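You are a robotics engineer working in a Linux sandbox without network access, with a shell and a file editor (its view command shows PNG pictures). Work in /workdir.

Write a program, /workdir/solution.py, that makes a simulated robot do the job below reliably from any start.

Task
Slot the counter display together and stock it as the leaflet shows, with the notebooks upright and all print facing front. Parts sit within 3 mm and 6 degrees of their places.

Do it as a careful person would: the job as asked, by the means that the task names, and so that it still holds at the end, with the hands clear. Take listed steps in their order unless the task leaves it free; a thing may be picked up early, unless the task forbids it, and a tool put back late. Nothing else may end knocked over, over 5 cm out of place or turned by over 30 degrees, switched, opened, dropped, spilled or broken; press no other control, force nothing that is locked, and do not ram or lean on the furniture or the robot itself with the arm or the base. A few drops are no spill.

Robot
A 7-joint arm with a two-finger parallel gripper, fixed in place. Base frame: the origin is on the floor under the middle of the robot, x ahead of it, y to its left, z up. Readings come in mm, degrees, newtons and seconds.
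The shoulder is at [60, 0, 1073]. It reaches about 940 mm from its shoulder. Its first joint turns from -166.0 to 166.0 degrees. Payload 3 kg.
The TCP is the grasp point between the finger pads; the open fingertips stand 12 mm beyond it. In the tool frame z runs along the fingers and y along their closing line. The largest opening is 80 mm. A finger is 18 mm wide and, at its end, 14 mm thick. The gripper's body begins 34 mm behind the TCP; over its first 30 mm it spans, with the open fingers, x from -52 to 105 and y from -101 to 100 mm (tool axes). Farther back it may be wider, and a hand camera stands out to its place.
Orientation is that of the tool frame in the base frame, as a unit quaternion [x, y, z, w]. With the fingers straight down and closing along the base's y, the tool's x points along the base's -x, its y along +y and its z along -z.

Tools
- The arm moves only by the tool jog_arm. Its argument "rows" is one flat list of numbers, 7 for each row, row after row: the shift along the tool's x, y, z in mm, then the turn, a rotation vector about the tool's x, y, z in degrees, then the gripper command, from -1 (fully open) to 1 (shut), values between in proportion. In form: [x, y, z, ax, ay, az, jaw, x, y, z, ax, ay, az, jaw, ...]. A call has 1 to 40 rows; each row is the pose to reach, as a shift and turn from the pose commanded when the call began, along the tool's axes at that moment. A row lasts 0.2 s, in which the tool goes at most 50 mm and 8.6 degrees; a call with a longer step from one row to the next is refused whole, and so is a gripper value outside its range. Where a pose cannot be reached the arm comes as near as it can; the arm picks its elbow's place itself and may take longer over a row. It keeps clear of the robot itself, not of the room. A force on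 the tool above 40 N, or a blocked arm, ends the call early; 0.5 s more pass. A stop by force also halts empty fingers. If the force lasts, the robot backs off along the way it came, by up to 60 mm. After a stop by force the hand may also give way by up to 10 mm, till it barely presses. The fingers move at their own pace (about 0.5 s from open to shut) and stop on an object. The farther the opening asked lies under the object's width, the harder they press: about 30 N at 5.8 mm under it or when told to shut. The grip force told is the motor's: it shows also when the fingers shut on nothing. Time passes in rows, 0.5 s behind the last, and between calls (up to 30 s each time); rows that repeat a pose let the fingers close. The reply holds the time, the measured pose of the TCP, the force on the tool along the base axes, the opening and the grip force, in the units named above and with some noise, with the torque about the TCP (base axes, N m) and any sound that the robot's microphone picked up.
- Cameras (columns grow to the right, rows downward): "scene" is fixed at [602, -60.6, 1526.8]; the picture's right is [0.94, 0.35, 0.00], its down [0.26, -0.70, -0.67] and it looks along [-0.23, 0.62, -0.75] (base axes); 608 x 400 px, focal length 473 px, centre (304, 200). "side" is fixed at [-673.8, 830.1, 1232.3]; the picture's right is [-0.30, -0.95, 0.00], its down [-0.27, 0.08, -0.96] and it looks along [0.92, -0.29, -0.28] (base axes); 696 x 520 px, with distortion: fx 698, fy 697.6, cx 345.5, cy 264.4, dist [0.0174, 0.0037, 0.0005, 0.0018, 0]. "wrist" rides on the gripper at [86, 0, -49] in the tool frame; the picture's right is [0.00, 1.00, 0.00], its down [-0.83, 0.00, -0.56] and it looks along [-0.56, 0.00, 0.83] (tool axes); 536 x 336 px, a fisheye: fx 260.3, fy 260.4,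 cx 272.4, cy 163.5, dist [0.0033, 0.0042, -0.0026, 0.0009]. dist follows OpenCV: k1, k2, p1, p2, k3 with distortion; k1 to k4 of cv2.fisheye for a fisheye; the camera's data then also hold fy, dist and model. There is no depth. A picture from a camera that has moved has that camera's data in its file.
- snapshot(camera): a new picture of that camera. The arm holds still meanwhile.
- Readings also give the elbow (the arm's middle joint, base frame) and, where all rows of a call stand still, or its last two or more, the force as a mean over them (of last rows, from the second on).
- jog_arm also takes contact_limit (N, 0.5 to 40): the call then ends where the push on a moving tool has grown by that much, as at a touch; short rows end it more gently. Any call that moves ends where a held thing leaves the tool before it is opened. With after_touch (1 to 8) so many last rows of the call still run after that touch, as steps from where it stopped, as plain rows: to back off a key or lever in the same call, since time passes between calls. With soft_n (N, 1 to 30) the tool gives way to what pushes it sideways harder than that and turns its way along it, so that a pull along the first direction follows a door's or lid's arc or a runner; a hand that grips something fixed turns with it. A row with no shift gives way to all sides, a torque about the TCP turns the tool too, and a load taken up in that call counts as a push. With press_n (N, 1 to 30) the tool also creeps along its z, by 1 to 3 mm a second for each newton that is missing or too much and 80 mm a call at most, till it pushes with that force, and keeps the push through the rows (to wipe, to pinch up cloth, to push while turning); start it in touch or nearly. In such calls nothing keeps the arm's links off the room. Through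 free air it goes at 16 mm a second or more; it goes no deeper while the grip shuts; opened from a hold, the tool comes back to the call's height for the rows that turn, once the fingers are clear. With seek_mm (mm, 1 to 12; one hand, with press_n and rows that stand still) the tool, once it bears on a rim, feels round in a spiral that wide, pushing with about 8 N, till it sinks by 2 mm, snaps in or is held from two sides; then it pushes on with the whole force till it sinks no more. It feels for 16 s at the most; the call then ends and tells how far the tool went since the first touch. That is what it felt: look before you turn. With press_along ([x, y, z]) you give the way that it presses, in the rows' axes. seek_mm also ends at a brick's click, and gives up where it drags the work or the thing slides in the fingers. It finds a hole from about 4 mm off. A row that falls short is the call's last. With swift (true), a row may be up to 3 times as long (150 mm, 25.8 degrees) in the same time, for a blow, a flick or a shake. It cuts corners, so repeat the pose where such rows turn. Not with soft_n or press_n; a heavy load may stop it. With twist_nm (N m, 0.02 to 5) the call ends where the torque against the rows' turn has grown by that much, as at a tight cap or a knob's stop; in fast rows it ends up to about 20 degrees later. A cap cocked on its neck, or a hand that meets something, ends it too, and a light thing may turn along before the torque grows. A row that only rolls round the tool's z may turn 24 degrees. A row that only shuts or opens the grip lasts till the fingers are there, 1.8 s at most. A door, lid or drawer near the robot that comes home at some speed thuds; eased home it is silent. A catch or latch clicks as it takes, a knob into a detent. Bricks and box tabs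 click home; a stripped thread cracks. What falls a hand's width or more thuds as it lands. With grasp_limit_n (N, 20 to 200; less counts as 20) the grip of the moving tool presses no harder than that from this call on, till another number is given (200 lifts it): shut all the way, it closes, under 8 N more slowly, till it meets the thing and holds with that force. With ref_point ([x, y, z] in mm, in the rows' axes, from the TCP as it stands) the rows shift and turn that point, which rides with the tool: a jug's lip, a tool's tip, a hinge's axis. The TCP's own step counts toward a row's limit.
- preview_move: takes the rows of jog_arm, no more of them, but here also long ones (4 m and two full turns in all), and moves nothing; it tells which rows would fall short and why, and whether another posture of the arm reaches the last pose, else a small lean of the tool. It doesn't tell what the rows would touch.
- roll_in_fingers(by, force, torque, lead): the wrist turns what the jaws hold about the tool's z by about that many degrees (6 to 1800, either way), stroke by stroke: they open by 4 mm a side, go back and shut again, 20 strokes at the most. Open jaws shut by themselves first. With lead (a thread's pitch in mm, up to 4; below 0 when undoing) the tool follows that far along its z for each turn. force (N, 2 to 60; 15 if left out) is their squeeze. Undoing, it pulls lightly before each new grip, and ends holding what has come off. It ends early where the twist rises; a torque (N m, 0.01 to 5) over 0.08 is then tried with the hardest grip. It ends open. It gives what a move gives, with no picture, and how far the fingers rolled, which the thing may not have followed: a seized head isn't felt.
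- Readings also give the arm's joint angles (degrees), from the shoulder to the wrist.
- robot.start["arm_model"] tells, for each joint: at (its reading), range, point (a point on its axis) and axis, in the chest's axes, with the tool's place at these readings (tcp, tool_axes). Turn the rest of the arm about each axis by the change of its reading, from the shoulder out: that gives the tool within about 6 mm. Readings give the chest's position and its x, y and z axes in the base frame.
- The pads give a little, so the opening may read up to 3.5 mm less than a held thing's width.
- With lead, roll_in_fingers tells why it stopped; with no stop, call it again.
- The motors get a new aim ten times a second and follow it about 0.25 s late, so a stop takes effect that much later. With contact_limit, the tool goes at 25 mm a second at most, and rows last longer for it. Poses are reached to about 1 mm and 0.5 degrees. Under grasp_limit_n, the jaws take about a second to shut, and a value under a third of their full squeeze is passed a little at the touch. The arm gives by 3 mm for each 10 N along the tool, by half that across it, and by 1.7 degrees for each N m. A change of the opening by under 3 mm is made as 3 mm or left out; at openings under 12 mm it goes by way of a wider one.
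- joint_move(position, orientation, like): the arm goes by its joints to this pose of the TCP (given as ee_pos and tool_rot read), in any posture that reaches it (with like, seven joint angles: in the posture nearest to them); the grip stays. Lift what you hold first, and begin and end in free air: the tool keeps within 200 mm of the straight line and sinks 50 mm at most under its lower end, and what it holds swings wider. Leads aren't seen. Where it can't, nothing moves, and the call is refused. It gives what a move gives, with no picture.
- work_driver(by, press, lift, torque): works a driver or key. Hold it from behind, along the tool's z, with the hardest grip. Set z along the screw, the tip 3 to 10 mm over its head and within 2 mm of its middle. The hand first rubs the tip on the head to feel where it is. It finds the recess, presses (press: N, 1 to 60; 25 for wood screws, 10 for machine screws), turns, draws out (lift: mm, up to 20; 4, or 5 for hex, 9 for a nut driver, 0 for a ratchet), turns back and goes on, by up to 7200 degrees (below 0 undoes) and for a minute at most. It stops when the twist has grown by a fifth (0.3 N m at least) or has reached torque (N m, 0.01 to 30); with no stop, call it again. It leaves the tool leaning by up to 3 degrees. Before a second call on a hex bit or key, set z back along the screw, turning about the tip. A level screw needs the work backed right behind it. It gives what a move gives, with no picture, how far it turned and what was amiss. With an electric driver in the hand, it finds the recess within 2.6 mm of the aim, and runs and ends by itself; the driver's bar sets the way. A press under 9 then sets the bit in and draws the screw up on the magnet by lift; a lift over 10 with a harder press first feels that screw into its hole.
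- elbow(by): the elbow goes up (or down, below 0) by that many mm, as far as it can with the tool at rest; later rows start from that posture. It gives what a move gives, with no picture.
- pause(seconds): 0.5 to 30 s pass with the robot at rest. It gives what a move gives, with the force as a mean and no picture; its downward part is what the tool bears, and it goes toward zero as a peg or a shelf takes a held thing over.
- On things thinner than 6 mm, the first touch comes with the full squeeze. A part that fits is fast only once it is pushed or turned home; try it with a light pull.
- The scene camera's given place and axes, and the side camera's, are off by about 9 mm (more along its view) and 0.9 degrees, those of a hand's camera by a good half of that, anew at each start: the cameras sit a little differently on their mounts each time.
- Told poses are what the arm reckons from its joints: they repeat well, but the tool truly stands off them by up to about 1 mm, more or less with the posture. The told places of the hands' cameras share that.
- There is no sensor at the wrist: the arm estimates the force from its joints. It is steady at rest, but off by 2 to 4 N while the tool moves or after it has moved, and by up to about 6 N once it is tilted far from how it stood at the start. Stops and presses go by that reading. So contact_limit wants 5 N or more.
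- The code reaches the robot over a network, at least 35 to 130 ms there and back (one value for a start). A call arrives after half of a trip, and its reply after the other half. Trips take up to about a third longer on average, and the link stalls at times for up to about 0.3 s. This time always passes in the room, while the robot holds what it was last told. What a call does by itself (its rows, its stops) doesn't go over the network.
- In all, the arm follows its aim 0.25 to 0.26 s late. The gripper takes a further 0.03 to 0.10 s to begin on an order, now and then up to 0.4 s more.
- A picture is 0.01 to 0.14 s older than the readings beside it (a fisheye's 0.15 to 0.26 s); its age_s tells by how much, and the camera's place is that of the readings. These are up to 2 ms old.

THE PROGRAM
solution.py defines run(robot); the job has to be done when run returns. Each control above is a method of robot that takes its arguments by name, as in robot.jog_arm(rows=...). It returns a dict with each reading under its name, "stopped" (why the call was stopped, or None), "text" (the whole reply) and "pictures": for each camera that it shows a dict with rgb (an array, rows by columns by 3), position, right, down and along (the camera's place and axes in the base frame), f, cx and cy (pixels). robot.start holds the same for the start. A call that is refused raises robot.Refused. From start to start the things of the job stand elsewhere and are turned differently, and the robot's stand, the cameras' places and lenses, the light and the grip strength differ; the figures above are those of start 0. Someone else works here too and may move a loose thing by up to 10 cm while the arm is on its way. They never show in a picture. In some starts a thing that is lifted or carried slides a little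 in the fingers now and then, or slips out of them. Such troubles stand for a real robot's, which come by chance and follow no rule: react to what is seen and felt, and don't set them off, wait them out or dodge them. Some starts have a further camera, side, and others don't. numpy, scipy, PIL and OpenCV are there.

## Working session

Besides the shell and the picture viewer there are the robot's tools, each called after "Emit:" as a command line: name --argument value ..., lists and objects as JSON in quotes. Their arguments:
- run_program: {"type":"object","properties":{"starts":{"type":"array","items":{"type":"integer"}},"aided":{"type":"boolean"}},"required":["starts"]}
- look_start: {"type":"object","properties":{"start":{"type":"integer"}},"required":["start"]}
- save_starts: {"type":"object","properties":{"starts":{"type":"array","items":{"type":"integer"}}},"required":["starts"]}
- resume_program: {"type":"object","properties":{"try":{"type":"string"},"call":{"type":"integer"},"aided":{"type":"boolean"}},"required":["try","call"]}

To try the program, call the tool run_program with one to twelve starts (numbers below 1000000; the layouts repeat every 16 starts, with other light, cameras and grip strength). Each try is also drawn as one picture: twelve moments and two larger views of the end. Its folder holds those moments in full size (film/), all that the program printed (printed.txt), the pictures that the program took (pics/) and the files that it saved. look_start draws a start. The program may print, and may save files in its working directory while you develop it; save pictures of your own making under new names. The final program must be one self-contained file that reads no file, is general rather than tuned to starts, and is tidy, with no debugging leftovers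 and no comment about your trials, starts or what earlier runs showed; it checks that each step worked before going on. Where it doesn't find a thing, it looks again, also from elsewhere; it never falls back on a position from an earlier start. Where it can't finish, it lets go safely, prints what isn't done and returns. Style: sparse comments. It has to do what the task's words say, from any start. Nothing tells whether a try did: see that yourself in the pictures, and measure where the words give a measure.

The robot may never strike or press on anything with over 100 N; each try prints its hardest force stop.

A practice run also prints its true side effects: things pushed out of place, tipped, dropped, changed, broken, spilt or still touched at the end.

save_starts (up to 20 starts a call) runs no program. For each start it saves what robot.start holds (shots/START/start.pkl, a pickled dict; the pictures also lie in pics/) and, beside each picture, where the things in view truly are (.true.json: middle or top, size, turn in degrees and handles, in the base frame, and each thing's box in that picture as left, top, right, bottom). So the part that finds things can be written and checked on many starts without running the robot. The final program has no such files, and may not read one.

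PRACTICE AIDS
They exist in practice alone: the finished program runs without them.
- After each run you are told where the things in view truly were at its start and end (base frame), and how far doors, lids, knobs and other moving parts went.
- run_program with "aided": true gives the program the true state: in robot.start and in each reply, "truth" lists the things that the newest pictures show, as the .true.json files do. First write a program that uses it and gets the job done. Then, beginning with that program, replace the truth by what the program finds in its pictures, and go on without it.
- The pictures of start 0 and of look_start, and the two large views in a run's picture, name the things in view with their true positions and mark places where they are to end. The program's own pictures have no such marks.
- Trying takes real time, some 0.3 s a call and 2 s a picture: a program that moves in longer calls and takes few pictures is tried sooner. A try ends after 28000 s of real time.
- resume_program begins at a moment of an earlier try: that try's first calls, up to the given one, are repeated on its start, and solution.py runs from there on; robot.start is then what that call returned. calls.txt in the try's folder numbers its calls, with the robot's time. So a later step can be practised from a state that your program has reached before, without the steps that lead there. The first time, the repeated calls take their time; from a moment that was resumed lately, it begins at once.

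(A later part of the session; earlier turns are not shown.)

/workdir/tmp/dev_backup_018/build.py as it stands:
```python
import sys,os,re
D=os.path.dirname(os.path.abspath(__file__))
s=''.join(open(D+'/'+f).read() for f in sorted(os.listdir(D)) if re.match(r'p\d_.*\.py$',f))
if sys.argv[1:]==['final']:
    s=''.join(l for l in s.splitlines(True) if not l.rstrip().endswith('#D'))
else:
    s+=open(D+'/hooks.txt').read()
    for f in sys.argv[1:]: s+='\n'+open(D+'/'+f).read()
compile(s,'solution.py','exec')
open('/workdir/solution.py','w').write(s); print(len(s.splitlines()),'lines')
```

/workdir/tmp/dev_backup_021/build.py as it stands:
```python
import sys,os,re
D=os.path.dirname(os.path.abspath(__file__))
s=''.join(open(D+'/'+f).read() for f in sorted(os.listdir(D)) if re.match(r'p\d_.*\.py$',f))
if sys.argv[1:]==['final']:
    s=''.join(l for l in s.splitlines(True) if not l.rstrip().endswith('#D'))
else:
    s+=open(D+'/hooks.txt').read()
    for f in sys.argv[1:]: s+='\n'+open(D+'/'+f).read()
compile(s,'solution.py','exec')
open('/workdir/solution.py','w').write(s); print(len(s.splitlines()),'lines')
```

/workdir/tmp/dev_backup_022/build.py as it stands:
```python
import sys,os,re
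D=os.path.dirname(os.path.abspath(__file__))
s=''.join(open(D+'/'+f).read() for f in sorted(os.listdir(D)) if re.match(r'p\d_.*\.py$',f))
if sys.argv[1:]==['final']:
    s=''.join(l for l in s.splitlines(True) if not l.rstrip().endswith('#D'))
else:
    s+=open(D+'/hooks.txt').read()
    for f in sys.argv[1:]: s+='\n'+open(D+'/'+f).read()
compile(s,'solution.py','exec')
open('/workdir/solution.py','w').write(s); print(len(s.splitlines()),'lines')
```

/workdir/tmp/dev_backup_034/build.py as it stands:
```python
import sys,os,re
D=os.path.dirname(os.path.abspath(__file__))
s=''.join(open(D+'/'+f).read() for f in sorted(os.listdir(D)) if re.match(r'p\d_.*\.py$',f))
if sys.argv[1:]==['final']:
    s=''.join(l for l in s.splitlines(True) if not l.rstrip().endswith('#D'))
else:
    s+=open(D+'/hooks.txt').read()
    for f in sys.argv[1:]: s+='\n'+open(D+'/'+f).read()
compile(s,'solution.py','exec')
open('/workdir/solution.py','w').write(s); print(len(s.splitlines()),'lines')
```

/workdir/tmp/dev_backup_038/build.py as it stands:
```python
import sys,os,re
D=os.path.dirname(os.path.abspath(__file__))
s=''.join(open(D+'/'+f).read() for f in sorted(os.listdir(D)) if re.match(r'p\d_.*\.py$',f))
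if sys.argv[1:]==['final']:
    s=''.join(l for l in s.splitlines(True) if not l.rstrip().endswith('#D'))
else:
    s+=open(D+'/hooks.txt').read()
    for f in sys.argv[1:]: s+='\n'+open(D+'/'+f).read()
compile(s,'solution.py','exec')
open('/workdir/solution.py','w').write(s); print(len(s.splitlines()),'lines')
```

View /workdir/runs/041_start3006/film.png

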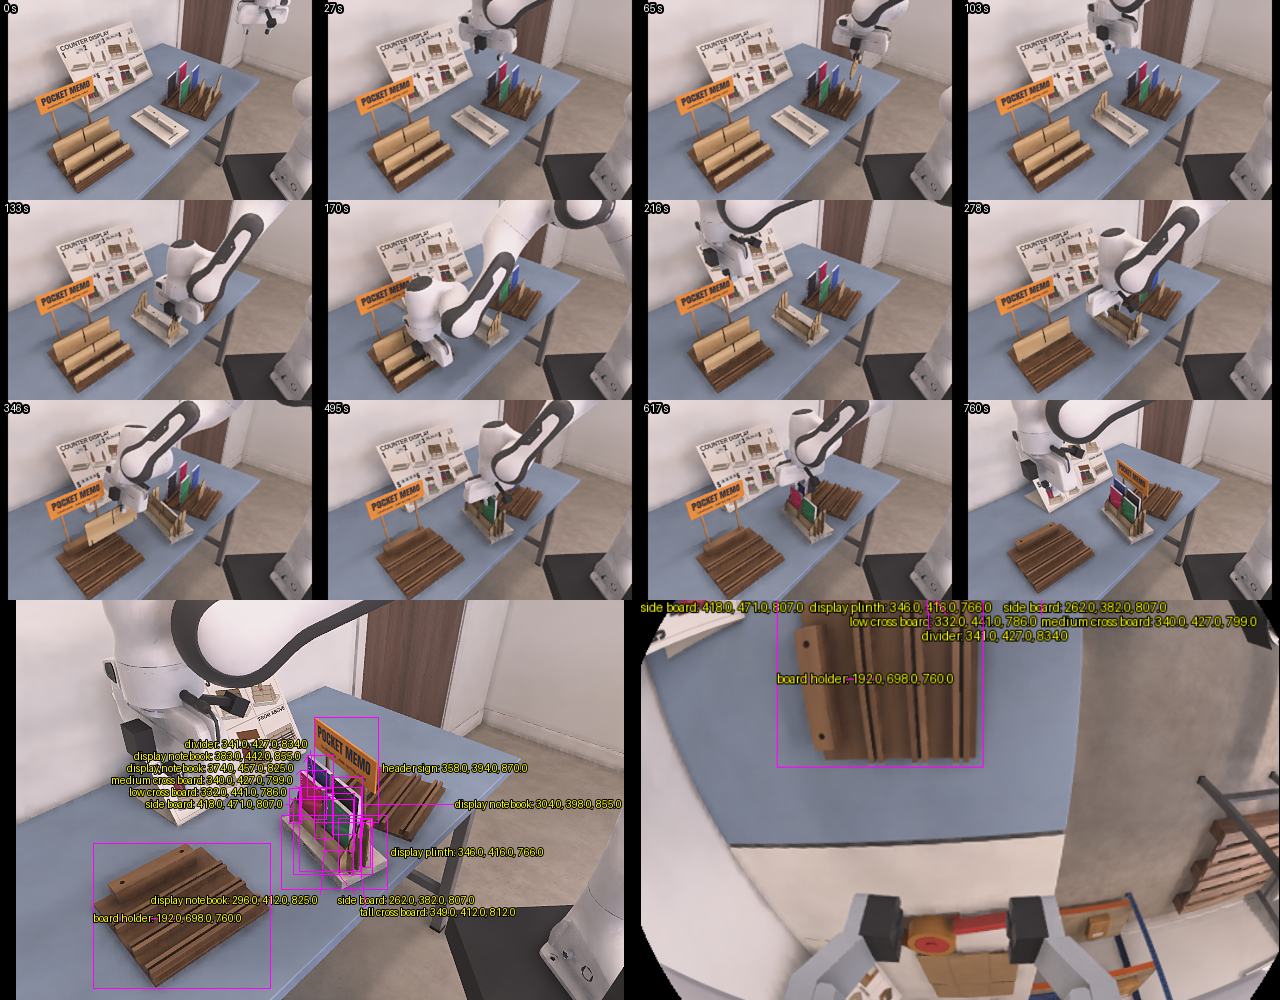

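```bash
cd /workdir/dev && python build.py final && python lint.py; wc -l /workdir/solution.py; grep -n "#" /workdir/solution.py | head -60; grep -n -E "open\(|pickle|truth|notes" /workdir/solution.py
```

```text
2302 lines
unused local candidates 585 {'layer'}
note 0 truth 0 open 0
long lines 0 132
2302 /workdir/solution.py
19:# Colours as they look beside the table's, which gives the white balance.
30:# ---------------------------------------------------------------- poses
84:# ---------------------------------------------------------------- shapes
214:        self.slab = self.corners  # what the fingers can hold
300:            self.hand.edges = self.hand.edges[(out > 1) & (out < 10)]  # only the pads' outer edges are sharp
315:# ---------------------------------------------------------------- seeing
599:        levels = (0, 24) if kind == "table" else (level,)  # a thing hides the table behind its foot
614:        if base is scene.leaflet:  # it is set up to be read from the robot's side
648:# ---------------------------------------------------------------- finding a fallen part
876:            doubt = turned / 5000 + sunk / 40 + 0.5 * (score < 0.15)  # a low score: the edges are those of known things
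888:# ---------------------------------------------------------------- moving
892:SLACK = 30.0  # room kept under a carried part, in case it slides down in the fingers
894:    [(-28, -101, -107), (28, 101, -34)],   # body
896:    [(75, -18, -82), (113, 18, -44)],      # camera
898:    [(-48, -90, -165), (48, 90, -107)],    # last link
958:    outward = np.degrees(np.arcsin(hand[:2, 2] @ unit((flange - SHOULDER)[:2])))  # the wrist bends back only a little
1117:# ---------------------------------------------------------------- handling the parts
1123:NARROW = (-85, 40, 310), (0, 0, 400), (85, 40, 310), (175, -20, 310)  # turn, distance back and height of the hand
1200:    # ------------------------------------------------------------ looking
1296:    # ------------------------------------------------------------ ways
1375:        sides = [np.sign(step.beside[1])] if step.base is self.scene.plinth else [1, -1]  # the riser is close on the inside
1418:    # ------------------------------------------------------------ handling
1719:# ---------------------------------------------------------------- picking up a fallen part
1723:LEDGE = 6.0  # a pad ends so far behind the TCP, and the finger steps back there
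1930:    # ------------------------------------------------------------ room
1991:    # ------------------------------------------------------------ taking it up and setting it down
2084:    # ------------------------------------------------------------ a part that lies flat
2094:            hands = [shifted(hand, z=35) for hand in way + arc]  # beyond the edge the hand may go below the table's top
2105:        for _ in range(3):  # the arm stops whenever the part shifts between the fingers
2179:    # ------------------------------------------------------------ the rescue
2241:# ---------------------------------------------------------------- the job
```

```bash
cd /workdir/dev && cat endcheck.py; ls /workdir | tail -30
```

```text
# endcheck.py FILE : FILE holds lines "start: truly, at the end ..."; prints the worst offsets in the plinth's frame
import re,sys,numpy as np
from scipy.optimize import least_squares
NOM={'side board':[(-90,-13,807,90),(90,-13,807,90)],'low cross board':[(0,-30,786,0)],'medium cross board':[(0,-13,799,0)],'tall cross board':[(0,4,812,0)],
 'divider':[(0,-13,834,90)],'display notebook':[(-45,-21.5,825,0),(45,-21.5,825,0),(-45,-4.5,855,0),(45,-4.5,855,0)],'header sign':[(0,25,870,0)]}
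for l in open(sys.argv[1]):
    if not l.strip(): continue
    T=[(n.strip(),np.array(eval(p)),float(a)) for n,p,a in re.findall(r'([a-z ]+) middle (\[[^\]]*\]), turned (-?[\d.]+)',l)]
    _,c,a=[t for t in T if t[0]=='display plinth'][0]
    R=np.array([[np.cos(np.radians(a)),np.sin(np.radians(a))],[-np.sin(np.radians(a)),np.cos(np.radians(a))]])
    worst,wa,n=(0,''),0,0
    for name,p,b in T:
        if name not in NOM: continue
        q=np.r_[R@(p-c)[:2],p[2]]; m=min(NOM[name],key=lambda m:np.linalg.norm(q-m[:3])); n+=1
        per=180 if 'cross' in name else 360
        worst=max(worst,(np.linalg.norm(q-m[:3]),name)); wa=max(wa,abs((b-a-m[3]+per/2)%per-per/2))
    print(l.split(':')[0],n,'parts; worst %.1f mm (%s), %.0f deg'%(*worst,wa))
dev
pics
runs
shots
solution.py
start0
tmp
```

Emit:
run_program --starts '[3012,3013,3014,3015,3016,3017,3018,3019,3020,3021,3022,3023]'

```text
start 3012: the program ran to its end; ended at 858 s after 375 calls; force stops 0; side effects: none; picture: runs/046_start3012/film.png
truly, at the start (base frame, mm): display plinth middle [352.0, 520.0, 766.0], turned -138.0 degrees; side board middle [506.0, 305.0, 807.0], turned -53.0 degrees; side board middle [576.0, 213.0, 807.0], turned -53.0 degrees; low cross board middle [83.0, 663.0, 772.0], turned -50.0 degrees; medium cross board middle [125.0, 698.0, 785.0], turned -50.0 degrees; tall cross board middle [171.0, 736.0, 798.0], turned -50.0 degrees; divider middle [585.0, 292.0, 800.0], turned -53.0 degrees; display notebook middle [719.0, 322.0, 811.0], turned -53.0 degrees; display notebook middle [599.0, 374.0, 811.0], turned -53.0 degrees; display notebook middle [668.0, 283.0, 811.0], turned -53.0 degrees; display notebook middle [651.0, 413.0, 811.0], turned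 -53.0 degrees; header sign middle [219.0, 776.0, 870.0], turned -50.0 degrees; book holder middle [613.0, 313.0, 752.0], turned -53.0 degrees
truly, at the end (base frame, mm): display plinth middle [384.0, 480.0, 766.0], turned -137.0 degrees; side board middle [441.0, 551.0, 807.0], turned -47.0 degrees; side board middle [309.0, 429.0, 807.0], turned -47.0 degrees; low cross board middle [364.0, 502.0, 786.0], turned -137.0 degrees; medium cross board middle [375.0, 490.0, 799.0], turned 43.0 degrees; tall cross board middle [386.0, 477.0, 812.0], turned -137.0 degrees; divider middle [375.0, 490.0, 834.0], turned -47.0 degrees; display notebook middle [402.0, 527.0, 825.0], turned -138.0 degrees; display notebook middle [336.0, 466.0, 825.0], turned -137.0 degrees; display notebook middle [414.0, 514.0, 855.0], turned -137.0 degrees; display notebook middle [347.0, 452.0, 855.0], turned -137.0 degrees; header sign middle [404.0, 458.0, 870.0], turned -137.0 degrees; board holder middle [159.0, 696.0, 760.0], turned -50.0 degrees
Trying again: the side board has slid in the fingers

start 3013: the program ran to its end; ended at 769 s after 331 calls; force stops 0; side effects: none; picture: runs/046_start3013/film.png
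truly, at the start (base frame, mm): display plinth middle [433.0, 454.0, 766.0], turned -129.0 degrees; side board middle [475.0, 166.0, 807.0], turned -45.0 degrees; side board middle [557.0, 84.0, 807.0], turned -45.0 degrees; low cross board middle [155.0, 600.0, 772.0], turned -9.0 degrees; medium cross board middle [164.0, 655.0, 785.0], turned -9.0 degrees; tall cross board middle [173.0, 714.0, 798.0], turned -9.0 degrees; divider middle [555.0, 164.0, 800.0], turned -45.0 degrees; display notebook middle [683.0, 212.0, 811.0], turned -45.0 degrees; display notebook middle [556.0, 246.0, 811.0], turned -45.0 degrees; display notebook middle [637.0, 166.0, 811.0], turned -45.0 degrees; display notebook middle [602.0, 293.0, 811.0], turned -45.0 degrees; header sign middle [182.0, 775.0, 870.0], turned -9.0 degrees
truly, at the end (base frame, mm): display plinth middle [432.0, 454.0, 766.0], turned -129.0 degrees; side board middle [479.0, 531.0, 807.0], turned -39.0 degrees; side board middle [364.0, 392.0, 807.0], turned -39.0 degrees; low cross board middle [409.0, 472.0, 786.0], turned -129.0 degrees; medium cross board middle [422.0, 462.0, 799.0], turned -129.0 degrees; tall cross board middle [435.0, 451.0, 812.0], turned 51.0 degrees; divider middle [422.0, 462.0, 835.0], turned -40.0 degrees; display notebook middle [443.0, 502.0, 825.0], turned -130.0 degrees; display notebook middle [386.0, 432.0, 825.0], turned -130.0 degrees; display notebook middle [456.0, 491.0, 855.0], turned -129.0 degrees; display notebook middle [399.0, 421.0, 855.0], turned -130.0 degrees; header sign middle [455.0, 435.0, 870.0], turned -129.0 degrees; leaflet middle [598.0, 735.0, 873.0], turned -47.0 degrees

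start 3014: the program ran to its end; ended at 766 s after 334 calls; force stops 0; side effects: none; picture: runs/046_start3014/film.png
truly, at the start (base frame, mm): display plinth middle [435.0, 553.0, 766.0], turned -97.0 degrees; side board middle [528.0, 344.0, 807.0], turned -40.0 degrees; side board middle [617.0, 270.0, 807.0], turned -40.0 degrees; low cross board middle [184.0, 687.0, 772.0], turned -29.0 degrees; medium cross board middle [211.0, 735.0, 785.0], turned -29.0 degrees; tall cross board middle [240.0, 788.0, 798.0], turned -29.0 degrees; divider middle [607.0, 349.0, 800.0], turned -40.0 degrees; display notebook middle [731.0, 409.0, 811.0], turned -40.0 degrees; display notebook middle [602.0, 432.0, 811.0], turned -40.0 degrees; display notebook middle [690.0, 359.0, 811.0], turned -40.0 degrees; display notebook middle [644.0, 482.0, 811.0], turned -40.0 degrees; header sign middle [269.0, 842.0, 870.0], turned -29.0 degrees; board holder middle [228.0, 766.0, 760.0], turned -29.0 degrees
truly, at the end (base frame, mm): display plinth middle [422.0, 532.0, 766.0], turned -97.0 degrees; side board middle [421.0, 623.0, 807.0], turned -7.0 degrees; side board middle [398.0, 444.0, 807.0], turned -7.0 degrees; low cross board middle [393.0, 536.0, 786.0], turned -97.0 degrees; medium cross board middle [409.0, 533.0, 799.0], turned -97.0 degrees; tall cross board middle [426.0, 531.0, 812.0], turned -97.0 degrees; divider middle [409.0, 534.0, 834.0], turned -7.0 degrees; display notebook middle [406.0, 580.0, 825.0], turned -98.0 degrees; display notebook middle [395.0, 489.0, 825.0], turned -98.0 degrees; display notebook middle [424.0, 577.0, 855.0], turned -98.0 degrees; display notebook middle [412.0, 488.0, 855.0], turned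 -97.0 degrees; header sign middle [451.0, 528.0, 870.0], turned -97.0 degrees; board holder middle [228.0, 766.0, 760.0], turned -28.0 degrees

start 3015: the program ran to its end; ended at 820 s after 355 calls; force stops 0; side effects: none; picture: runs/046_start3015/film.png
truly, at the start (base frame, mm): display plinth middle [448.0, 466.0, 766.0], turned 36.0 degrees; side board middle [541.0, 271.0, 807.0], turned -30.0 degrees; side board middle [642.0, 214.0, 807.0], turned -30.0 degrees; low cross board middle [159.0, 683.0, 772.0], turned -70.0 degrees; medium cross board middle [211.0, 702.0, 785.0], turned -70.0 degrees; tall cross board middle [267.0, 723.0, 798.0], turned -70.0 degrees; divider middle [619.0, 290.0, 800.0], turned -30.0 degrees; display notebook middle [730.0, 371.0, 811.0], turned -30.0 degrees; display notebook middle [599.0, 370.0, 811.0], turned -30.0 degrees; display notebook middle [698.0, 314.0, 811.0], turned -30.0 degrees; display notebook middle [631.0, 427.0, 811.0], turned -30.0 degrees; header sign middle [325.0, 744.0, 870.0], turned -70.0 degrees; book holder middle [636.0, 321.0, 752.0], turned -30.0 degrees
truly, at the end (base frame, mm): display plinth middle [448.0, 465.0, 766.0], turned 36.0 degrees; side board middle [383.0, 402.0, 807.0], turned 126.0 degrees; side board middle [528.0, 508.0, 807.0], turned 126.0 degrees; low cross board middle [465.0, 441.0, 786.0], turned -144.0 degrees; medium cross board middle [455.0, 455.0, 799.0], turned 36.0 degrees; tall cross board middle [445.0, 468.0, 812.0], turned 36.0 degrees; divider middle [456.0, 454.0, 834.0], turned 126.0 degrees; display notebook middle [424.0, 421.0, 825.0], turned 36.0 degrees; display notebook middle [497.0, 475.0, 825.0], turned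 36.0 degrees; display notebook middle [415.0, 436.0, 855.0], turned 36.0 degrees; display notebook middle [488.0, 488.0, 855.0], turned 36.0 degrees; header sign middle [430.0, 490.0, 870.0], turned 36.0 degrees; board holder middle [245.0, 715.0, 760.0], turned -70.0 degrees

start 3016: the program ran to its end; ended at 1034 s after 431 calls; force stops 0; side effects: none; picture: runs/046_start3016/film.png
truly, at the start (base frame, mm): display plinth middle [316.0, 533.0, 766.0], turned 51.0 degrees; side board middle [311.0, 296.0, 807.0], turned -45.0 degrees; side board middle [393.0, 214.0, 807.0], turned -45.0 degrees; low cross board middle [68.0, 645.0, 772.0], turned -37.0 degrees; medium cross board middle [101.0, 689.0, 785.0], turned -37.0 degrees; tall cross board middle [137.0, 737.0, 798.0], turned -37.0 degrees; divider middle [391.0, 294.0, 800.0], turned -45.0 degrees; display notebook middle [519.0, 342.0, 811.0], turned -45.0 degrees; display notebook middle [392.0, 376.0, 811.0], turned -45.0 degrees; display notebook middle [473.0, 296.0, 811.0], turned -45.0 degrees; display notebook middle [438.0, 423.0, 811.0], turned -45.0 degrees; header sign middle [174.0, 787.0, 870.0], turned -37.0 degrees; book holder middle [415.0, 319.0, 752.0], turned -45.0 degrees
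truly, at the end (base frame, mm): display plinth middle [316.0, 533.0, 766.0], turned 51.0 degrees; side board middle [270.0, 454.0, 807.0], turned 141.0 degrees; side board middle [382.0, 595.0, 807.0], turned 141.0 degrees; low cross board middle [339.0, 514.0, 786.0], turned 51.0 degrees; medium cross board middle [326.0, 525.0, 799.0], turned 51.0 degrees; tall cross board middle [313.0, 535.0, 812.0], turned -129.0 degrees; divider middle [326.0, 525.0, 834.0], turned 142.0 degrees; display notebook middle [304.0, 484.0, 825.0], turned 51.0 degrees; display notebook middle [361.0, 555.0, 825.0], turned 51.0 degrees; display notebook middle [291.0, 494.0, 855.0], turned 51.0 degrees; display notebook middle [347.0, 566.0, 855.0], turned 51.0 degrees; header sign middle [292.0, 552.0, 870.0], turned 51.0 degrees; board holder middle [121.0, 716.0, 760.0], turned -37.0 degrees
Trying again: the medium cross board has slid in the fingers

start 3017: the program ran to its end; ended at 824 s after 358 calls; force stops 0; side effects: none; picture: runs/046_start3017/film.png
truly, at the start (base frame, mm): display plinth middle [332.0, 398.0, 766.0], turned -148.0 degrees; side board middle [483.0, 264.0, 807.0], turned -75.0 degrees; side board middle [512.0, 152.0, 807.0], turned -75.0 degrees; low cross board middle [55.0, 584.0, 772.0], turned -55.0 degrees; medium cross board middle [100.0, 615.0, 785.0], turned -55.0 degrees; tall cross board middle [150.0, 649.0, 798.0], turned -55.0 degrees; divider middle [551.0, 222.0, 800.0], turned -75.0 degrees; display notebook middle [686.0, 198.0, 811.0], turned -75.0 degrees; display notebook middle [594.0, 292.0, 811.0], turned -75.0 degrees; display notebook middle [623.0, 182.0, 811.0], turned -75.0 degrees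; display notebook middle [657.0, 308.0, 811.0], turned -75.0 degrees; header sign middle [200.0, 684.0, 870.0], turned -55.0 degrees; board holder middle [129.0, 635.0, 760.0], turned -55.0 degrees; leaflet middle [516.0, 724.0, 873.0], turned -35.0 degrees
truly, at the end (base frame, mm): display plinth middle [351.0, 363.0, 766.0], turned -129.0 degrees; side board middle [398.0, 441.0, 807.0], turned -39.0 degrees; side board middle [285.0, 300.0, 807.0], turned -39.0 degrees; low cross board middle [328.0, 381.0, 786.0], turned -129.0 degrees; medium cross board middle [342.0, 371.0, 799.0], turned -129.0 degrees; tall cross board middle [355.0, 360.0, 812.0], turned -129.0 degrees; divider middle [341.0, 371.0, 835.0], turned -38.0 degrees; display notebook middle [363.0, 412.0, 825.0], turned -129.0 degrees; display notebook middle [306.0, 340.0, 825.0], turned -129.0 degrees; display notebook middle [376.0, 401.0, 855.0], turned -129.0 degrees; display notebook middle [319.0, 331.0, 855.0], turned -129.0 degrees; header sign middle [375.0, 344.0, 870.0], turned -129.0 degrees; board holder middle [130.0, 636.0, 760.0], turned -56.0 degrees

start 3018: the program ran to its end; ended at 886 s after 375 calls; force stops 0; side effects: none; picture: runs/046_start3018/film.png
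truly, at the start (base frame, mm): display plinth middle [381.0, 419.0, 766.0], turned -154.0 degrees; side board middle [494.0, 174.0, 807.0], turned -32.0 degrees; side board middle [592.0, 112.0, 807.0], turned -32.0 degrees; low cross board middle [148.0, 597.0, 772.0], turned -52.0 degrees; medium cross board middle [191.0, 632.0, 785.0], turned -52.0 degrees; tall cross board middle [238.0, 669.0, 798.0], turned -52.0 degrees; divider middle [572.0, 189.0, 800.0], turned -32.0 degrees; display notebook middle [687.0, 265.0, 811.0], turned -32.0 degrees; display notebook middle [556.0, 270.0, 811.0], turned -32.0 degrees; display notebook middle [652.0, 210.0, 811.0], turned -32.0 degrees; display notebook middle [591.0, 325.0, 811.0], turned -32.0 degrees; header sign middle [286.0, 707.0, 870.0], turned -52.0 degrees; book holder middle [591.0, 219.0, 752.0], turned -32.0 degrees
truly, at the end (base frame, mm): display plinth middle [406.0, 381.0, 766.0], turned -175.0 degrees; side board middle [495.0, 401.0, 807.0], turned -85.0 degrees; side board middle [315.0, 387.0, 807.0], turned -85.0 degrees; low cross board middle [404.0, 411.0, 786.0], turned 5.0 degrees; medium cross board middle [405.0, 394.0, 799.0], turned -175.0 degrees; tall cross board middle [406.0, 377.0, 812.0], turned -176.0 degrees; divider middle [405.0, 394.0, 834.0], turned -85.0 degrees; display notebook middle [449.0, 406.0, 825.0], turned -176.0 degrees; display notebook middle [359.0, 399.0, 825.0], turned -175.0 degrees; display notebook middle [450.0, 388.0, 855.0], turned -176.0 degrees; display notebook middle [361.0, 381.0, 855.0], turned -175.0 degrees; header sign middle [408.0, 351.0, 870.0], turned -175.0 degrees; board holder middle [215.0, 653.0, 760.0], turned -52.0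 degrees
Trying again: the low cross board has slipped out of the fingers

start 3019: the program ran to its end; ended at 904 s after 375 calls; force stops 0; side effects: none; picture: runs/046_start3019/film.png
truly, at the start (base frame, mm): display plinth middle [458.0, 564.0, 766.0], turned -127.0 degrees; side board middle [622.0, 299.0, 807.0], turned -63.0 degrees; side board middle [674.0, 195.0, 807.0], turned -63.0 degrees; low cross board middle [158.0, 629.0, 772.0], turned -33.0 degrees; medium cross board middle [188.0, 675.0, 785.0], turned -33.0 degrees; tall cross board middle [221.0, 725.0, 798.0], turned -33.0 degrees; divider middle [698.0, 271.0, 800.0], turned -63.0 degrees; display notebook middle [835.0, 276.0, 811.0], turned -63.0 degrees; display notebook middle [726.0, 349.0, 811.0], turned -63.0 degrees; display notebook middle [777.0, 247.0, 811.0], turned -63.0 degrees; display notebook middle [784.0, 378.0, 811.0], turned -63.0 degrees; header sign middle [255.0, 777.0, 870.0], turned -33.0 degrees
truly, at the end (base frame, mm): display plinth middle [425.0, 521.0, 766.0], turned -127.0 degrees; side board middle [469.0, 601.0, 807.0], turned -37.0 degrees; side board middle [360.0, 457.0, 807.0], turned -37.0 degrees; low cross board middle [401.0, 539.0, 786.0], turned -127.0 degrees; medium cross board middle [414.0, 529.0, 799.0], turned 53.0 degrees; tall cross board middle [428.0, 519.0, 812.0], turned 53.0 degrees; divider middle [414.0, 529.0, 834.0], turned -37.0 degrees; display notebook middle [435.0, 570.0, 825.0], turned -127.0 degrees; display notebook middle [381.0, 499.0, 825.0], turned -127.0 degrees; display notebook middle [448.0, 560.0, 855.0], turned -128.0 degrees; display notebook middle [394.0, 488.0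, 855.0], turned -127.0 degrees; header sign middle [449.0, 503.0, 870.0], turned -127.0 degrees; book holder middle [727.0, 287.0, 752.0], turned -64.0 degrees
Trying again: there is no room to move the side board

start 3020: the program ran to its end; ended at 984 s after 387 calls; force stops 0; side effects: none; picture: runs/046_start3020/film.png
truly, at the start (base frame, mm): display plinth middle [557.0, 563.0, 766.0], turned 135.0 degrees; side board middle [595.0, 185.0, 807.0], turned -33.0 degrees; side board middle [692.0, 122.0, 807.0], turned -33.0 degrees; low cross board middle [229.0, 640.0, 772.0], turned -57.0 degrees; medium cross board middle [275.0, 670.0, 785.0], turned -57.0 degrees; tall cross board middle [326.0, 702.0, 798.0], turned -57.0 degrees; divider middle [673.0, 200.0, 800.0], turned -33.0 degrees; display notebook middle [789.0, 273.0, 811.0], turned -33.0 degrees; display notebook middle [658.0, 281.0, 811.0], turned -33.0 degrees; display notebook middle [754.0, 219.0, 811.0], turned -33.0 degrees; display notebook middle [694.0, 336.0, 811.0], turned -33.0 degrees; header sign middle [378.0, 736.0, 870.0], turned -57.0 degrees; board holder middle [305.0, 689.0, 760.0], turned -57.0 degrees
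truly, at the end (base frame, mm): display plinth middle [501.0, 482.0, 766.0], turned 136.0 degrees; side board middle [574.0, 428.0, 807.0], turned -135.0 degrees; side board middle [446.0, 554.0, 807.0], turned -134.0 degrees; low cross board middle [522.0, 503.0, 786.0], turned 135.0 degrees; medium cross board middle [510.0, 491.0, 799.0], turned 135.0 degrees; tall cross board middle [498.0, 479.0, 812.0], turned -45.0 degrees; divider middle [510.0, 491.0, 834.0], turned -135.0 degrees; display notebook middle [548.0, 466.0, 825.0], turned 135.0 degrees; display notebook middle [484.0, 529.0, 825.0], turned 135.0 degrees; display notebook middle [536.0, 454.0, 855.0], turned 136.0 degrees; display notebook middle [471.0, 517.0, 855.0], turned 135.0 degrees; header sign middle [481.0, 461.0, 870.0], turned 135.0 degrees; board holder middle [307.0, 688.0, 760.0], turned -58.0 degrees
Trying again: there is no room to move the tall cross board

start 3021: the program ran to its end; ended at 812 s after 342 calls; force stops 0; side effects: none; picture: runs/046_start3021/film.png
truly, at the start (base frame, mm): display plinth middle [374.0, 469.0, 766.0], turned 132.0 degrees; side board middle [546.0, 205.0, 807.0], turned -14.0 degrees; side board middle [659.0, 178.0, 807.0], turned -14.0 degrees; low cross board middle [105.0, 691.0, 772.0], turned -55.0 degrees; medium cross board middle [150.0, 722.0, 785.0], turned -55.0 degrees; tall cross board middle [200.0, 756.0, 798.0], turned -55.0 degrees; divider middle [616.0, 245.0, 800.0], turned -14.0 degrees; display notebook middle [701.0, 353.0, 811.0], turned -14.0 degrees; display notebook middle [575.0, 317.0, 811.0], turned -14.0 degrees; display notebook middle [685.0, 289.0, 811.0], turned -14.0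 degrees; display notebook middle [590.0, 380.0, 811.0], turned -14.0 degrees; header sign middle [250.0, 791.0, 870.0], turned -55.0 degrees; book holder middle [624.0, 279.0, 752.0], turned -14.0 degrees
truly, at the end (base frame, mm): display plinth middle [374.0, 468.0, 766.0], turned 131.0 degrees; side board middle [444.0, 408.0, 807.0], turned -139.0 degrees; side board middle [325.0, 543.0, 807.0], turned -139.0 degrees; low cross board middle [397.0, 487.0, 786.0], turned -49.0 degrees; medium cross board middle [384.0, 476.0, 799.0], turned 131.0 degrees; tall cross board middle [371.0, 464.0, 812.0], turned -49.0 degrees; divider middle [384.0, 476.0, 834.0], turned -139.0 degrees; display notebook middle [420.0, 449.0, 825.0], turned 131.0 degrees; display notebook middle [362.0, 513.0, 825.0], turned 132.0 degrees; display notebook middle [407.0, 437.0, 855.0], turned 131.0 degrees; display notebook middle [349.0, 503.0, 855.0], turned 132.0 degrees; header sign middle [352.0, 448.0, 870.0], turned 131.0 degrees; board holder middle [180.0, 742.0, 760.0], turned -56.0 degrees

start 3022: the program ran to its end; ended at 838 s after 354 calls; force stops 0; side effects: none; picture: runs/046_start3022/film.png
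truly, at the start (base frame, mm): display plinth middle [323.0, 447.0, 766.0], turned -139.0 degrees; side board middle [404.0, 233.0, 807.0], turned -34.0 degrees; side board middle [500.0, 168.0, 807.0], turned -34.0 degrees; low cross board middle [124.0, 641.0, 772.0], turned -50.0 degrees; medium cross board middle [166.0, 676.0, 785.0], turned -50.0 degrees; tall cross board middle [212.0, 715.0, 798.0], turned -50.0 degrees; divider middle [483.0, 246.0, 800.0], turned -34.0 degrees; display notebook middle [600.0, 317.0, 811.0], turned -34.0 degrees; display notebook middle [469.0, 328.0, 811.0], turned -34.0 degrees; display notebook middle [563.0, 264.0, 811.0], turned -34.0 degrees; display notebook middle [506.0, 381.0, 811.0], turned -34.0 degrees; header sign middle [259.0, 754.0, 870.0], turned -50.0 degrees
truly, at the end (base frame, mm): display plinth middle [349.0, 416.0, 766.0], turned -154.0 degrees; side board middle [424.0, 468.0, 807.0], turned -64.0 degrees; side board middle [262.0, 388.0, 807.0], turned -64.0 degrees; low cross board middle [335.0, 443.0, 786.0], turned -154.0 degrees; medium cross board middle [343.0, 428.0, 799.0], turned -154.0 degrees; tall cross board middle [350.0, 413.0, 812.0], turned 26.0 degrees; divider middle [343.0, 428.0, 834.0], turned -64.0 degrees; display notebook middle [380.0, 455.0, 825.0], turned -154.0 degrees; display notebook middle [298.0, 416.0, 825.0], turned -154.0 degrees; display notebook middle [388.0, 440.0, 855.0], turned -154.0 degrees; display notebook middle [306.0, 400.0, 855.0], turned -154.0 degrees; header sign middle [362.0, 390.0, 870.0], turned -154.0 degrees; board holder middle [191.0, 700.0, 760.0], turned -50.0 degrees

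start 3023: the program ran to its end; ended at 799 s after 346 calls; force stops 0; side effects: none; picture: runs/046_start3023/film.png
truly, at the start (base frame, mm): display plinth middle [347.0, 524.0, 766.0], turned -139.0 degrees; side board middle [395.0, 345.0, 807.0], turned -57.0 degrees; side board middle [459.0, 247.0, 807.0], turned -57.0 degrees; low cross board middle [73.0, 724.0, 772.0], turned -42.0 degrees; medium cross board middle [110.0, 765.0, 785.0], turned -42.0 degrees; tall cross board middle [150.0, 810.0, 798.0], turned -42.0 degrees; divider middle [473.0, 326.0, 800.0], turned -57.0 degrees; display notebook middle [609.0, 347.0, 811.0], turned -57.0 degrees; display notebook middle [492.0, 407.0, 811.0], turned -57.0 degrees; display notebook middle [554.0, 311.0, 811.0], turned -57.0 degrees; display notebook middle [546.0, 442.0, 811.0], turned -57.0 degrees; header sign middle [191.0, 855.0, 870.0], turned -42.0 degrees; book holder middle [502.0, 345.0, 752.0], turned -57.0 degrees
truly, at the end (base frame, mm): display plinth middle [347.0, 524.0, 766.0], turned -139.0 degrees; side board middle [407.0, 594.0, 807.0], turned -49.0 degrees; side board middle [270.0, 476.0, 807.0], turned -49.0 degrees; low cross board middle [327.0, 547.0, 786.0], turned -139.0 degrees; medium cross board middle [338.0, 534.0, 799.0], turned 41.0 degrees; tall cross board middle [350.0, 522.0, 812.0], turned 41.0 degrees; divider middle [338.0, 535.0, 834.0], turned -49.0 degrees; display notebook middle [366.0, 570.0, 825.0], turned -139.0 degrees; display notebook middle [299.0, 511.0, 825.0], turned -139.0 degrees; display notebook middle [379.0, 557.0, 855.0], turned -139.0 degrees; display notebook middle [309.0, 498.0, 855.0], turned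 -139.0 degrees; header sign middle [366.0, 502.0, 870.0], turned -139.0 degrees; board holder middle [135.0, 790.0, 760.0], turned -42.0 degrees
```

```bash
cd /workdir; ls runs/046_start3012; cat runs/046_start3012/printed.txt; cat > tmp/e46.txt <<'EOF'
3012: display plinth middle [384.0, 480.0, 766.0], turned -137.0 degrees; side board middle [441.0, 551.0, 807.0], turned -47.0 degrees; side board middle [309.0, 429.0, 807.0], turned -47.0 degrees; low cross board middle [364.0, 502.0, 786.0], turned -137.0 degrees; medium cross board middle [375.0, 490.0, 799.0], turned 43.0 degrees; tall cross board middle [386.0, 477.0, 812.0], turned -137.0 degrees; divider middle [375.0, 490.0, 834.0], turned -47.0 degrees; display notebook middle [402.0, 527.0, 825.0], turned -138.0 degrees; display notebook middle [336.0, 466.0, 825.0], turned -137.0 degrees; display notebook middle [414.0, 514.0, 855.0], turned -137.0 degrees; display notebook middle [347.0, 452.0, 855.0], turned -137.0 degrees; header sign middle [404.0, 458.0, 870.0], turned -137.0 degrees
3013: display plinth middle [432.0, 454.0, 766.0], turned -129.0 degrees; side board middle [479.0, 531.0, 807.0], turned -39.0 degrees; side board middle [364.0, 392.0, 807.0], turned -39.0 degrees; low cross board middle [409.0, 472.0, 786.0], turned -129.0 degrees; medium cross board middle [422.0, 462.0, 799.0], turned -129.0 degrees; tall cross board middle [435.0, 451.0, 812.0], turned 51.0 degrees; divider middle [422.0, 462.0, 835.0], turned -40.0 degrees; display notebook middle [443.0, 502.0, 825.0], turned -130.0 degrees; display notebook middle [386.0, 432.0, 825.0], turned -130.0 degrees; display notebook middle [456.0, 491.0, 855.0], turned -129.0 degrees; display notebook middle [399.0, 421.0, 855.0], turned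 -130.0 degrees; header sign middle [455.0, 435.0, 870.0], turned -129.0 degrees
3014: display plinth middle [422.0, 532.0, 766.0], turned -97.0 degrees; side board middle [421.0, 623.0, 807.0], turned -7.0 degrees; side board middle [398.0, 444.0, 807.0], turned -7.0 degrees; low cross board middle [393.0, 536.0, 786.0], turned -97.0 degrees; medium cross board middle [409.0, 533.0, 799.0], turned -97.0 degrees; tall cross board middle [426.0, 531.0, 812.0], turned -97.0 degrees; divider middle [409.0, 534.0, 834.0], turned -7.0 degrees; display notebook middle [406.0, 580.0, 825.0], turned -98.0 degrees; display notebook middle [395.0, 489.0, 825.0], turned -98.0 degrees; display notebook middle [424.0, 577.0, 855.0], turned -98.0 degrees; display notebook middle [412.0, 488.0, 855.0], turned -97.0 degrees; header sign middle [451.0, 528.0, 870.0], turned -97.0 degrees
3015: display plinth middle [448.0, 465.0, 766.0], turned 36.0 degrees; side board middle [383.0, 402.0, 807.0], turned 126.0 degrees; side board middle [528.0, 508.0, 807.0], turned 126.0 degrees; low cross board middle [465.0, 441.0, 786.0], turned -144.0 degrees; medium cross board middle [455.0, 455.0, 799.0], turned 36.0 degrees; tall cross board middle [445.0, 468.0, 812.0], turned 36.0 degrees; divider middle [456.0, 454.0, 834.0], turned 126.0 degrees; display notebook middle [424.0, 421.0, 825.0], turned 36.0 degrees; display notebook middle [497.0, 475.0, 825.0], turned 36.0 degrees; display notebook middle [415.0, 436.0, 855.0], turned 36.0 degrees; display notebook middle [488.0, 488.0, 855.0], turned 36.0 degrees; header sign middle [430.0, 490.0, 870.0], turned 36.0 degrees
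3016: display plinth middle [316.0, 533.0, 766.0], turned 51.0 degrees; side board middle [270.0, 454.0, 807.0], turned 141.0 degrees; side board middle [382.0, 595.0, 807.0], turned 141.0 degrees; low cross board middle [339.0, 514.0, 786.0], turned 51.0 degrees; medium cross board middle [326.0, 525.0, 799.0], turned 51.0 degrees; tall cross board middle [313.0, 535.0, 812.0], turned -129.0 degrees; divider middle [326.0, 525.0, 834.0], turned 142.0 degrees; display notebook middle [304.0, 484.0, 825.0], turned 51.0 degrees; display notebook middle [361.0, 555.0, 825.0], turned 51.0 degrees; display notebook middle [291.0, 494.0, 855.0], turned 51.0 degrees; display notebook middle [347.0, 566.0, 855.0], turned 51.0 degrees; header sign middle [292.0, 552.0, 870.0], turned 51.0 degrees
3017: display plinth middle [351.0, 363.0, 766.0], turned -129.0 degrees; side board middle [398.0, 441.0, 807.0], turned -39.0 degrees; side board middle [285.0, 300.0, 807.0], turned -39.0 degrees; low cross board middle [328.0, 381.0, 786.0], turned -129.0 degrees; medium cross board middle [342.0, 371.0, 799.0], turned -129.0 degrees; tall cross board middle [355.0, 360.0, 812.0], turned -129.0 degrees; divider middle [341.0, 371.0, 835.0], turned -38.0 degrees; display notebook middle [363.0, 412.0, 825.0], turned -129.0 degrees; display notebook middle [306.0, 340.0, 825.0], turned -129.0 degrees; display notebook middle [376.0, 401.0, 855.0], turned -129.0 degrees; display notebook middle [319.0, 331.0, 855.0], turned -129.0 degrees; header sign middle [375.0, 344.0, 870.0], turned -129.0 degrees
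3018: display plinth middle [406.0, 381.0, 766.0], turned -175.0 degrees; side board middle [495.0, 401.0, 807.0], turned -85.0 degrees; side board middle [315.0, 387.0, 807.0], turned -85.0 degrees; low cross board middle [404.0, 411.0, 786.0], turned 5.0 degrees; medium cross board middle [405.0, 394.0, 799.0], turned -175.0 degrees; tall cross board middle [406.0, 377.0, 812.0], turned -176.0 degrees; divider middle [405.0, 394.0, 834.0], turned -85.0 degrees; display notebook middle [449.0, 406.0, 825.0], turned -176.0 degrees; display notebook middle [359.0, 399.0, 825.0], turned -175.0 degrees; display notebook middle [450.0, 388.0, 855.0], turned -176.0 degrees; display notebook middle [361.0, 381.0, 855.0], turned -175.0 degrees; header sign middle [408.0, 351.0, 870.0], turned -175.0 degrees
3019: display plinth middle [425.0, 521.0, 766.0], turned -127.0 degrees; side board middle [469.0, 601.0, 807.0], turned -37.0 degrees; side board middle [360.0, 457.0, 807.0], turned -37.0 degrees; low cross board middle [401.0, 539.0, 786.0], turned -127.0 degrees; medium cross board middle [414.0, 529.0, 799.0], turned 53.0 degrees; tall cross board middle [428.0, 519.0, 812.0], turned 53.0 degrees; divider middle [414.0, 529.0, 834.0], turned -37.0 degrees; display notebook middle [435.0, 570.0, 825.0], turned -127.0 degrees; display notebook middle [381.0, 499.0, 825.0], turned -127.0 degrees; display notebook middle [448.0, 560.0, 855.0], turned -128.0 degrees; display notebook middle [394.0, 488.0, 855.0], turned -127.0 degrees; header sign middle [449.0, 503.0, 870.0], turned -127.0 degrees
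3020: display plinth middle [501.0, 482.0, 766.0], turned 136.0 degrees; side board middle [574.0, 428.0, 807.0], turned -135.0 degrees; side board middle [446.0, 554.0, 807.0], turned -134.0 degrees; low cross board middle [522.0, 503.0, 786.0], turned 135.0 degrees; medium cross board middle [510.0, 491.0, 799.0], turned 135.0 degrees; tall cross board middle [498.0, 479.0, 812.0], turned -45.0 degrees; divider middle [510.0, 491.0, 834.0], turned -135.0 degrees; display notebook middle [548.0, 466.0, 825.0], turned 135.0 degrees; display notebook middle [484.0, 529.0, 825.0], turned 135.0 degrees; display notebook middle [536.0, 454.0, 855.0], turned 136.0 degrees; display notebook middle [471.0, 517.0, 855.0], turned 135.0 degrees; header sign middle [481.0, 461.0, 870.0], turned 135.0 degrees
3021: display plinth middle [374.0, 468.0, 766.0], turned 131.0 degrees; side board middle [444.0, 408.0, 807.0], turned -139.0 degrees; side board middle [325.0, 543.0, 807.0], turned -139.0 degrees; low cross board middle [397.0, 487.0, 786.0], turned -49.0 degrees; medium cross board middle [384.0, 476.0, 799.0], turned 131.0 degrees; tall cross board middle [371.0, 464.0, 812.0], turned -49.0 degrees; divider middle [384.0, 476.0, 834.0], turned -139.0 degrees; display notebook middle [420.0, 449.0, 825.0], turned 131.0 degrees; display notebook middle [362.0, 513.0, 825.0], turned 132.0 degrees; display notebook middle [407.0, 437.0, 855.0], turned 131.0 degrees; display notebook middle [349.0, 503.0, 855.0], turned 132.0 degrees; header sign middle [352.0, 448.0, 870.0], turned 131.0 degrees
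3022: display plinth middle [349.0, 416.0, 766.0], turned -154.0 degrees; side board middle [424.0, 468.0, 807.0], turned -64.0 degrees; side board middle [262.0, 388.0, 807.0], turned -64.0 degrees; low cross board middle [335.0, 443.0, 786.0], turned -154.0 degrees; medium cross board middle [343.0, 428.0, 799.0], turned -154.0 degrees; tall cross board middle [350.0, 413.0, 812.0], turned 26.0 degrees; divider middle [343.0, 428.0, 834.0], turned -64.0 degrees; display notebook middle [380.0, 455.0, 825.0], turned -154.0 degrees; display notebook middle [298.0, 416.0, 825.0], turned -154.0 degrees; display notebook middle [388.0, 440.0, 855.0], turned -154.0 degrees; display notebook middle [306.0, 400.0, 855.0], turned -154.0 degrees; header sign middle [362.0, 390.0, 870.0], turned -154.0 degrees
3023: display plinth middle [347.0, 524.0, 766.0], turned -139.0 degrees; side board middle [407.0, 594.0, 807.0], turned -49.0 degrees; side board middle [270.0, 476.0, 807.0], turned -49.0 degrees; low cross board middle [327.0, 547.0, 786.0], turned -139.0 degrees; medium cross board middle [338.0, 534.0, 799.0], turned 41.0 degrees; tall cross board middle [350.0, 522.0, 812.0], turned 41.0 degrees; divider middle [338.0, 535.0, 834.0], turned -49.0 degrees; display notebook middle [366.0, 570.0, 825.0], turned -139.0 degrees; display notebook middle [299.0, 511.0, 825.0], turned -139.0 degrees; display notebook middle [379.0, 557.0, 855.0], turned -139.0 degrees; display notebook middle [309.0, 498.0, 855.0], turned -139.0 degrees; header sign middle [366.0, 502.0, 870.0], turned -139.0 degrees
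EOF
sed -i "s/(0,25,870,0)/(0,30,870,0)/" dev/endcheck.py; python dev/endcheck.py tmp/e46.txt; for d in runs/046_*; do echo "$d: $(cat $d/printed.txt | tr '\n' '|')"; done
```

```text
calls.txt
film
film.png
pics
printed.txt
solution.py
Trying again: the side board has slid in the fingers
3012 11 parts; worst 1.2 mm (display notebook), 1 deg
3013 11 parts; worst 1.5 mm (display notebook), 1 deg
3014 11 parts; worst 1.0 mm (display notebook), 1 deg
3015 11 parts; worst 1.3 mm (display notebook), 0 deg
3016 11 parts; worst 1.2 mm (display notebook), 1 deg
3017 11 parts; worst 1.6 mm (display notebook), 1 deg
3018 11 parts; worst 1.5 mm (display notebook), 1 deg
3019 11 parts; worst 1.0 mm (display notebook), 1 deg
3020 11 parts; worst 1.1 mm (side board), 1 deg
3021 11 parts; worst 3.3 mm (display notebook), 1 deg
3022 11 parts; worst 1.2 mm (display notebook), 0 deg
3023 11 parts; worst 1.4 mm (side board), 0 deg
runs/046_start3012: Trying again: the side board has slid in the fingers|
runs/046_start3013: 
runs/046_start3014: 
runs/046_start3015: 
runs/046_start3016: Trying again: the medium cross board has slid in the fingers|
runs/046_start3017: 
runs/046_start3018: Trying again: the low cross board has slipped out of the fingers|
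runs/046_start3019: Trying again: there is no room to move the side board|
runs/046_start3020: Trying again: there is no room to move the tall cross board|
runs/046_start3021: 
runs/046_start3022: 
runs/046_start3023: 
```

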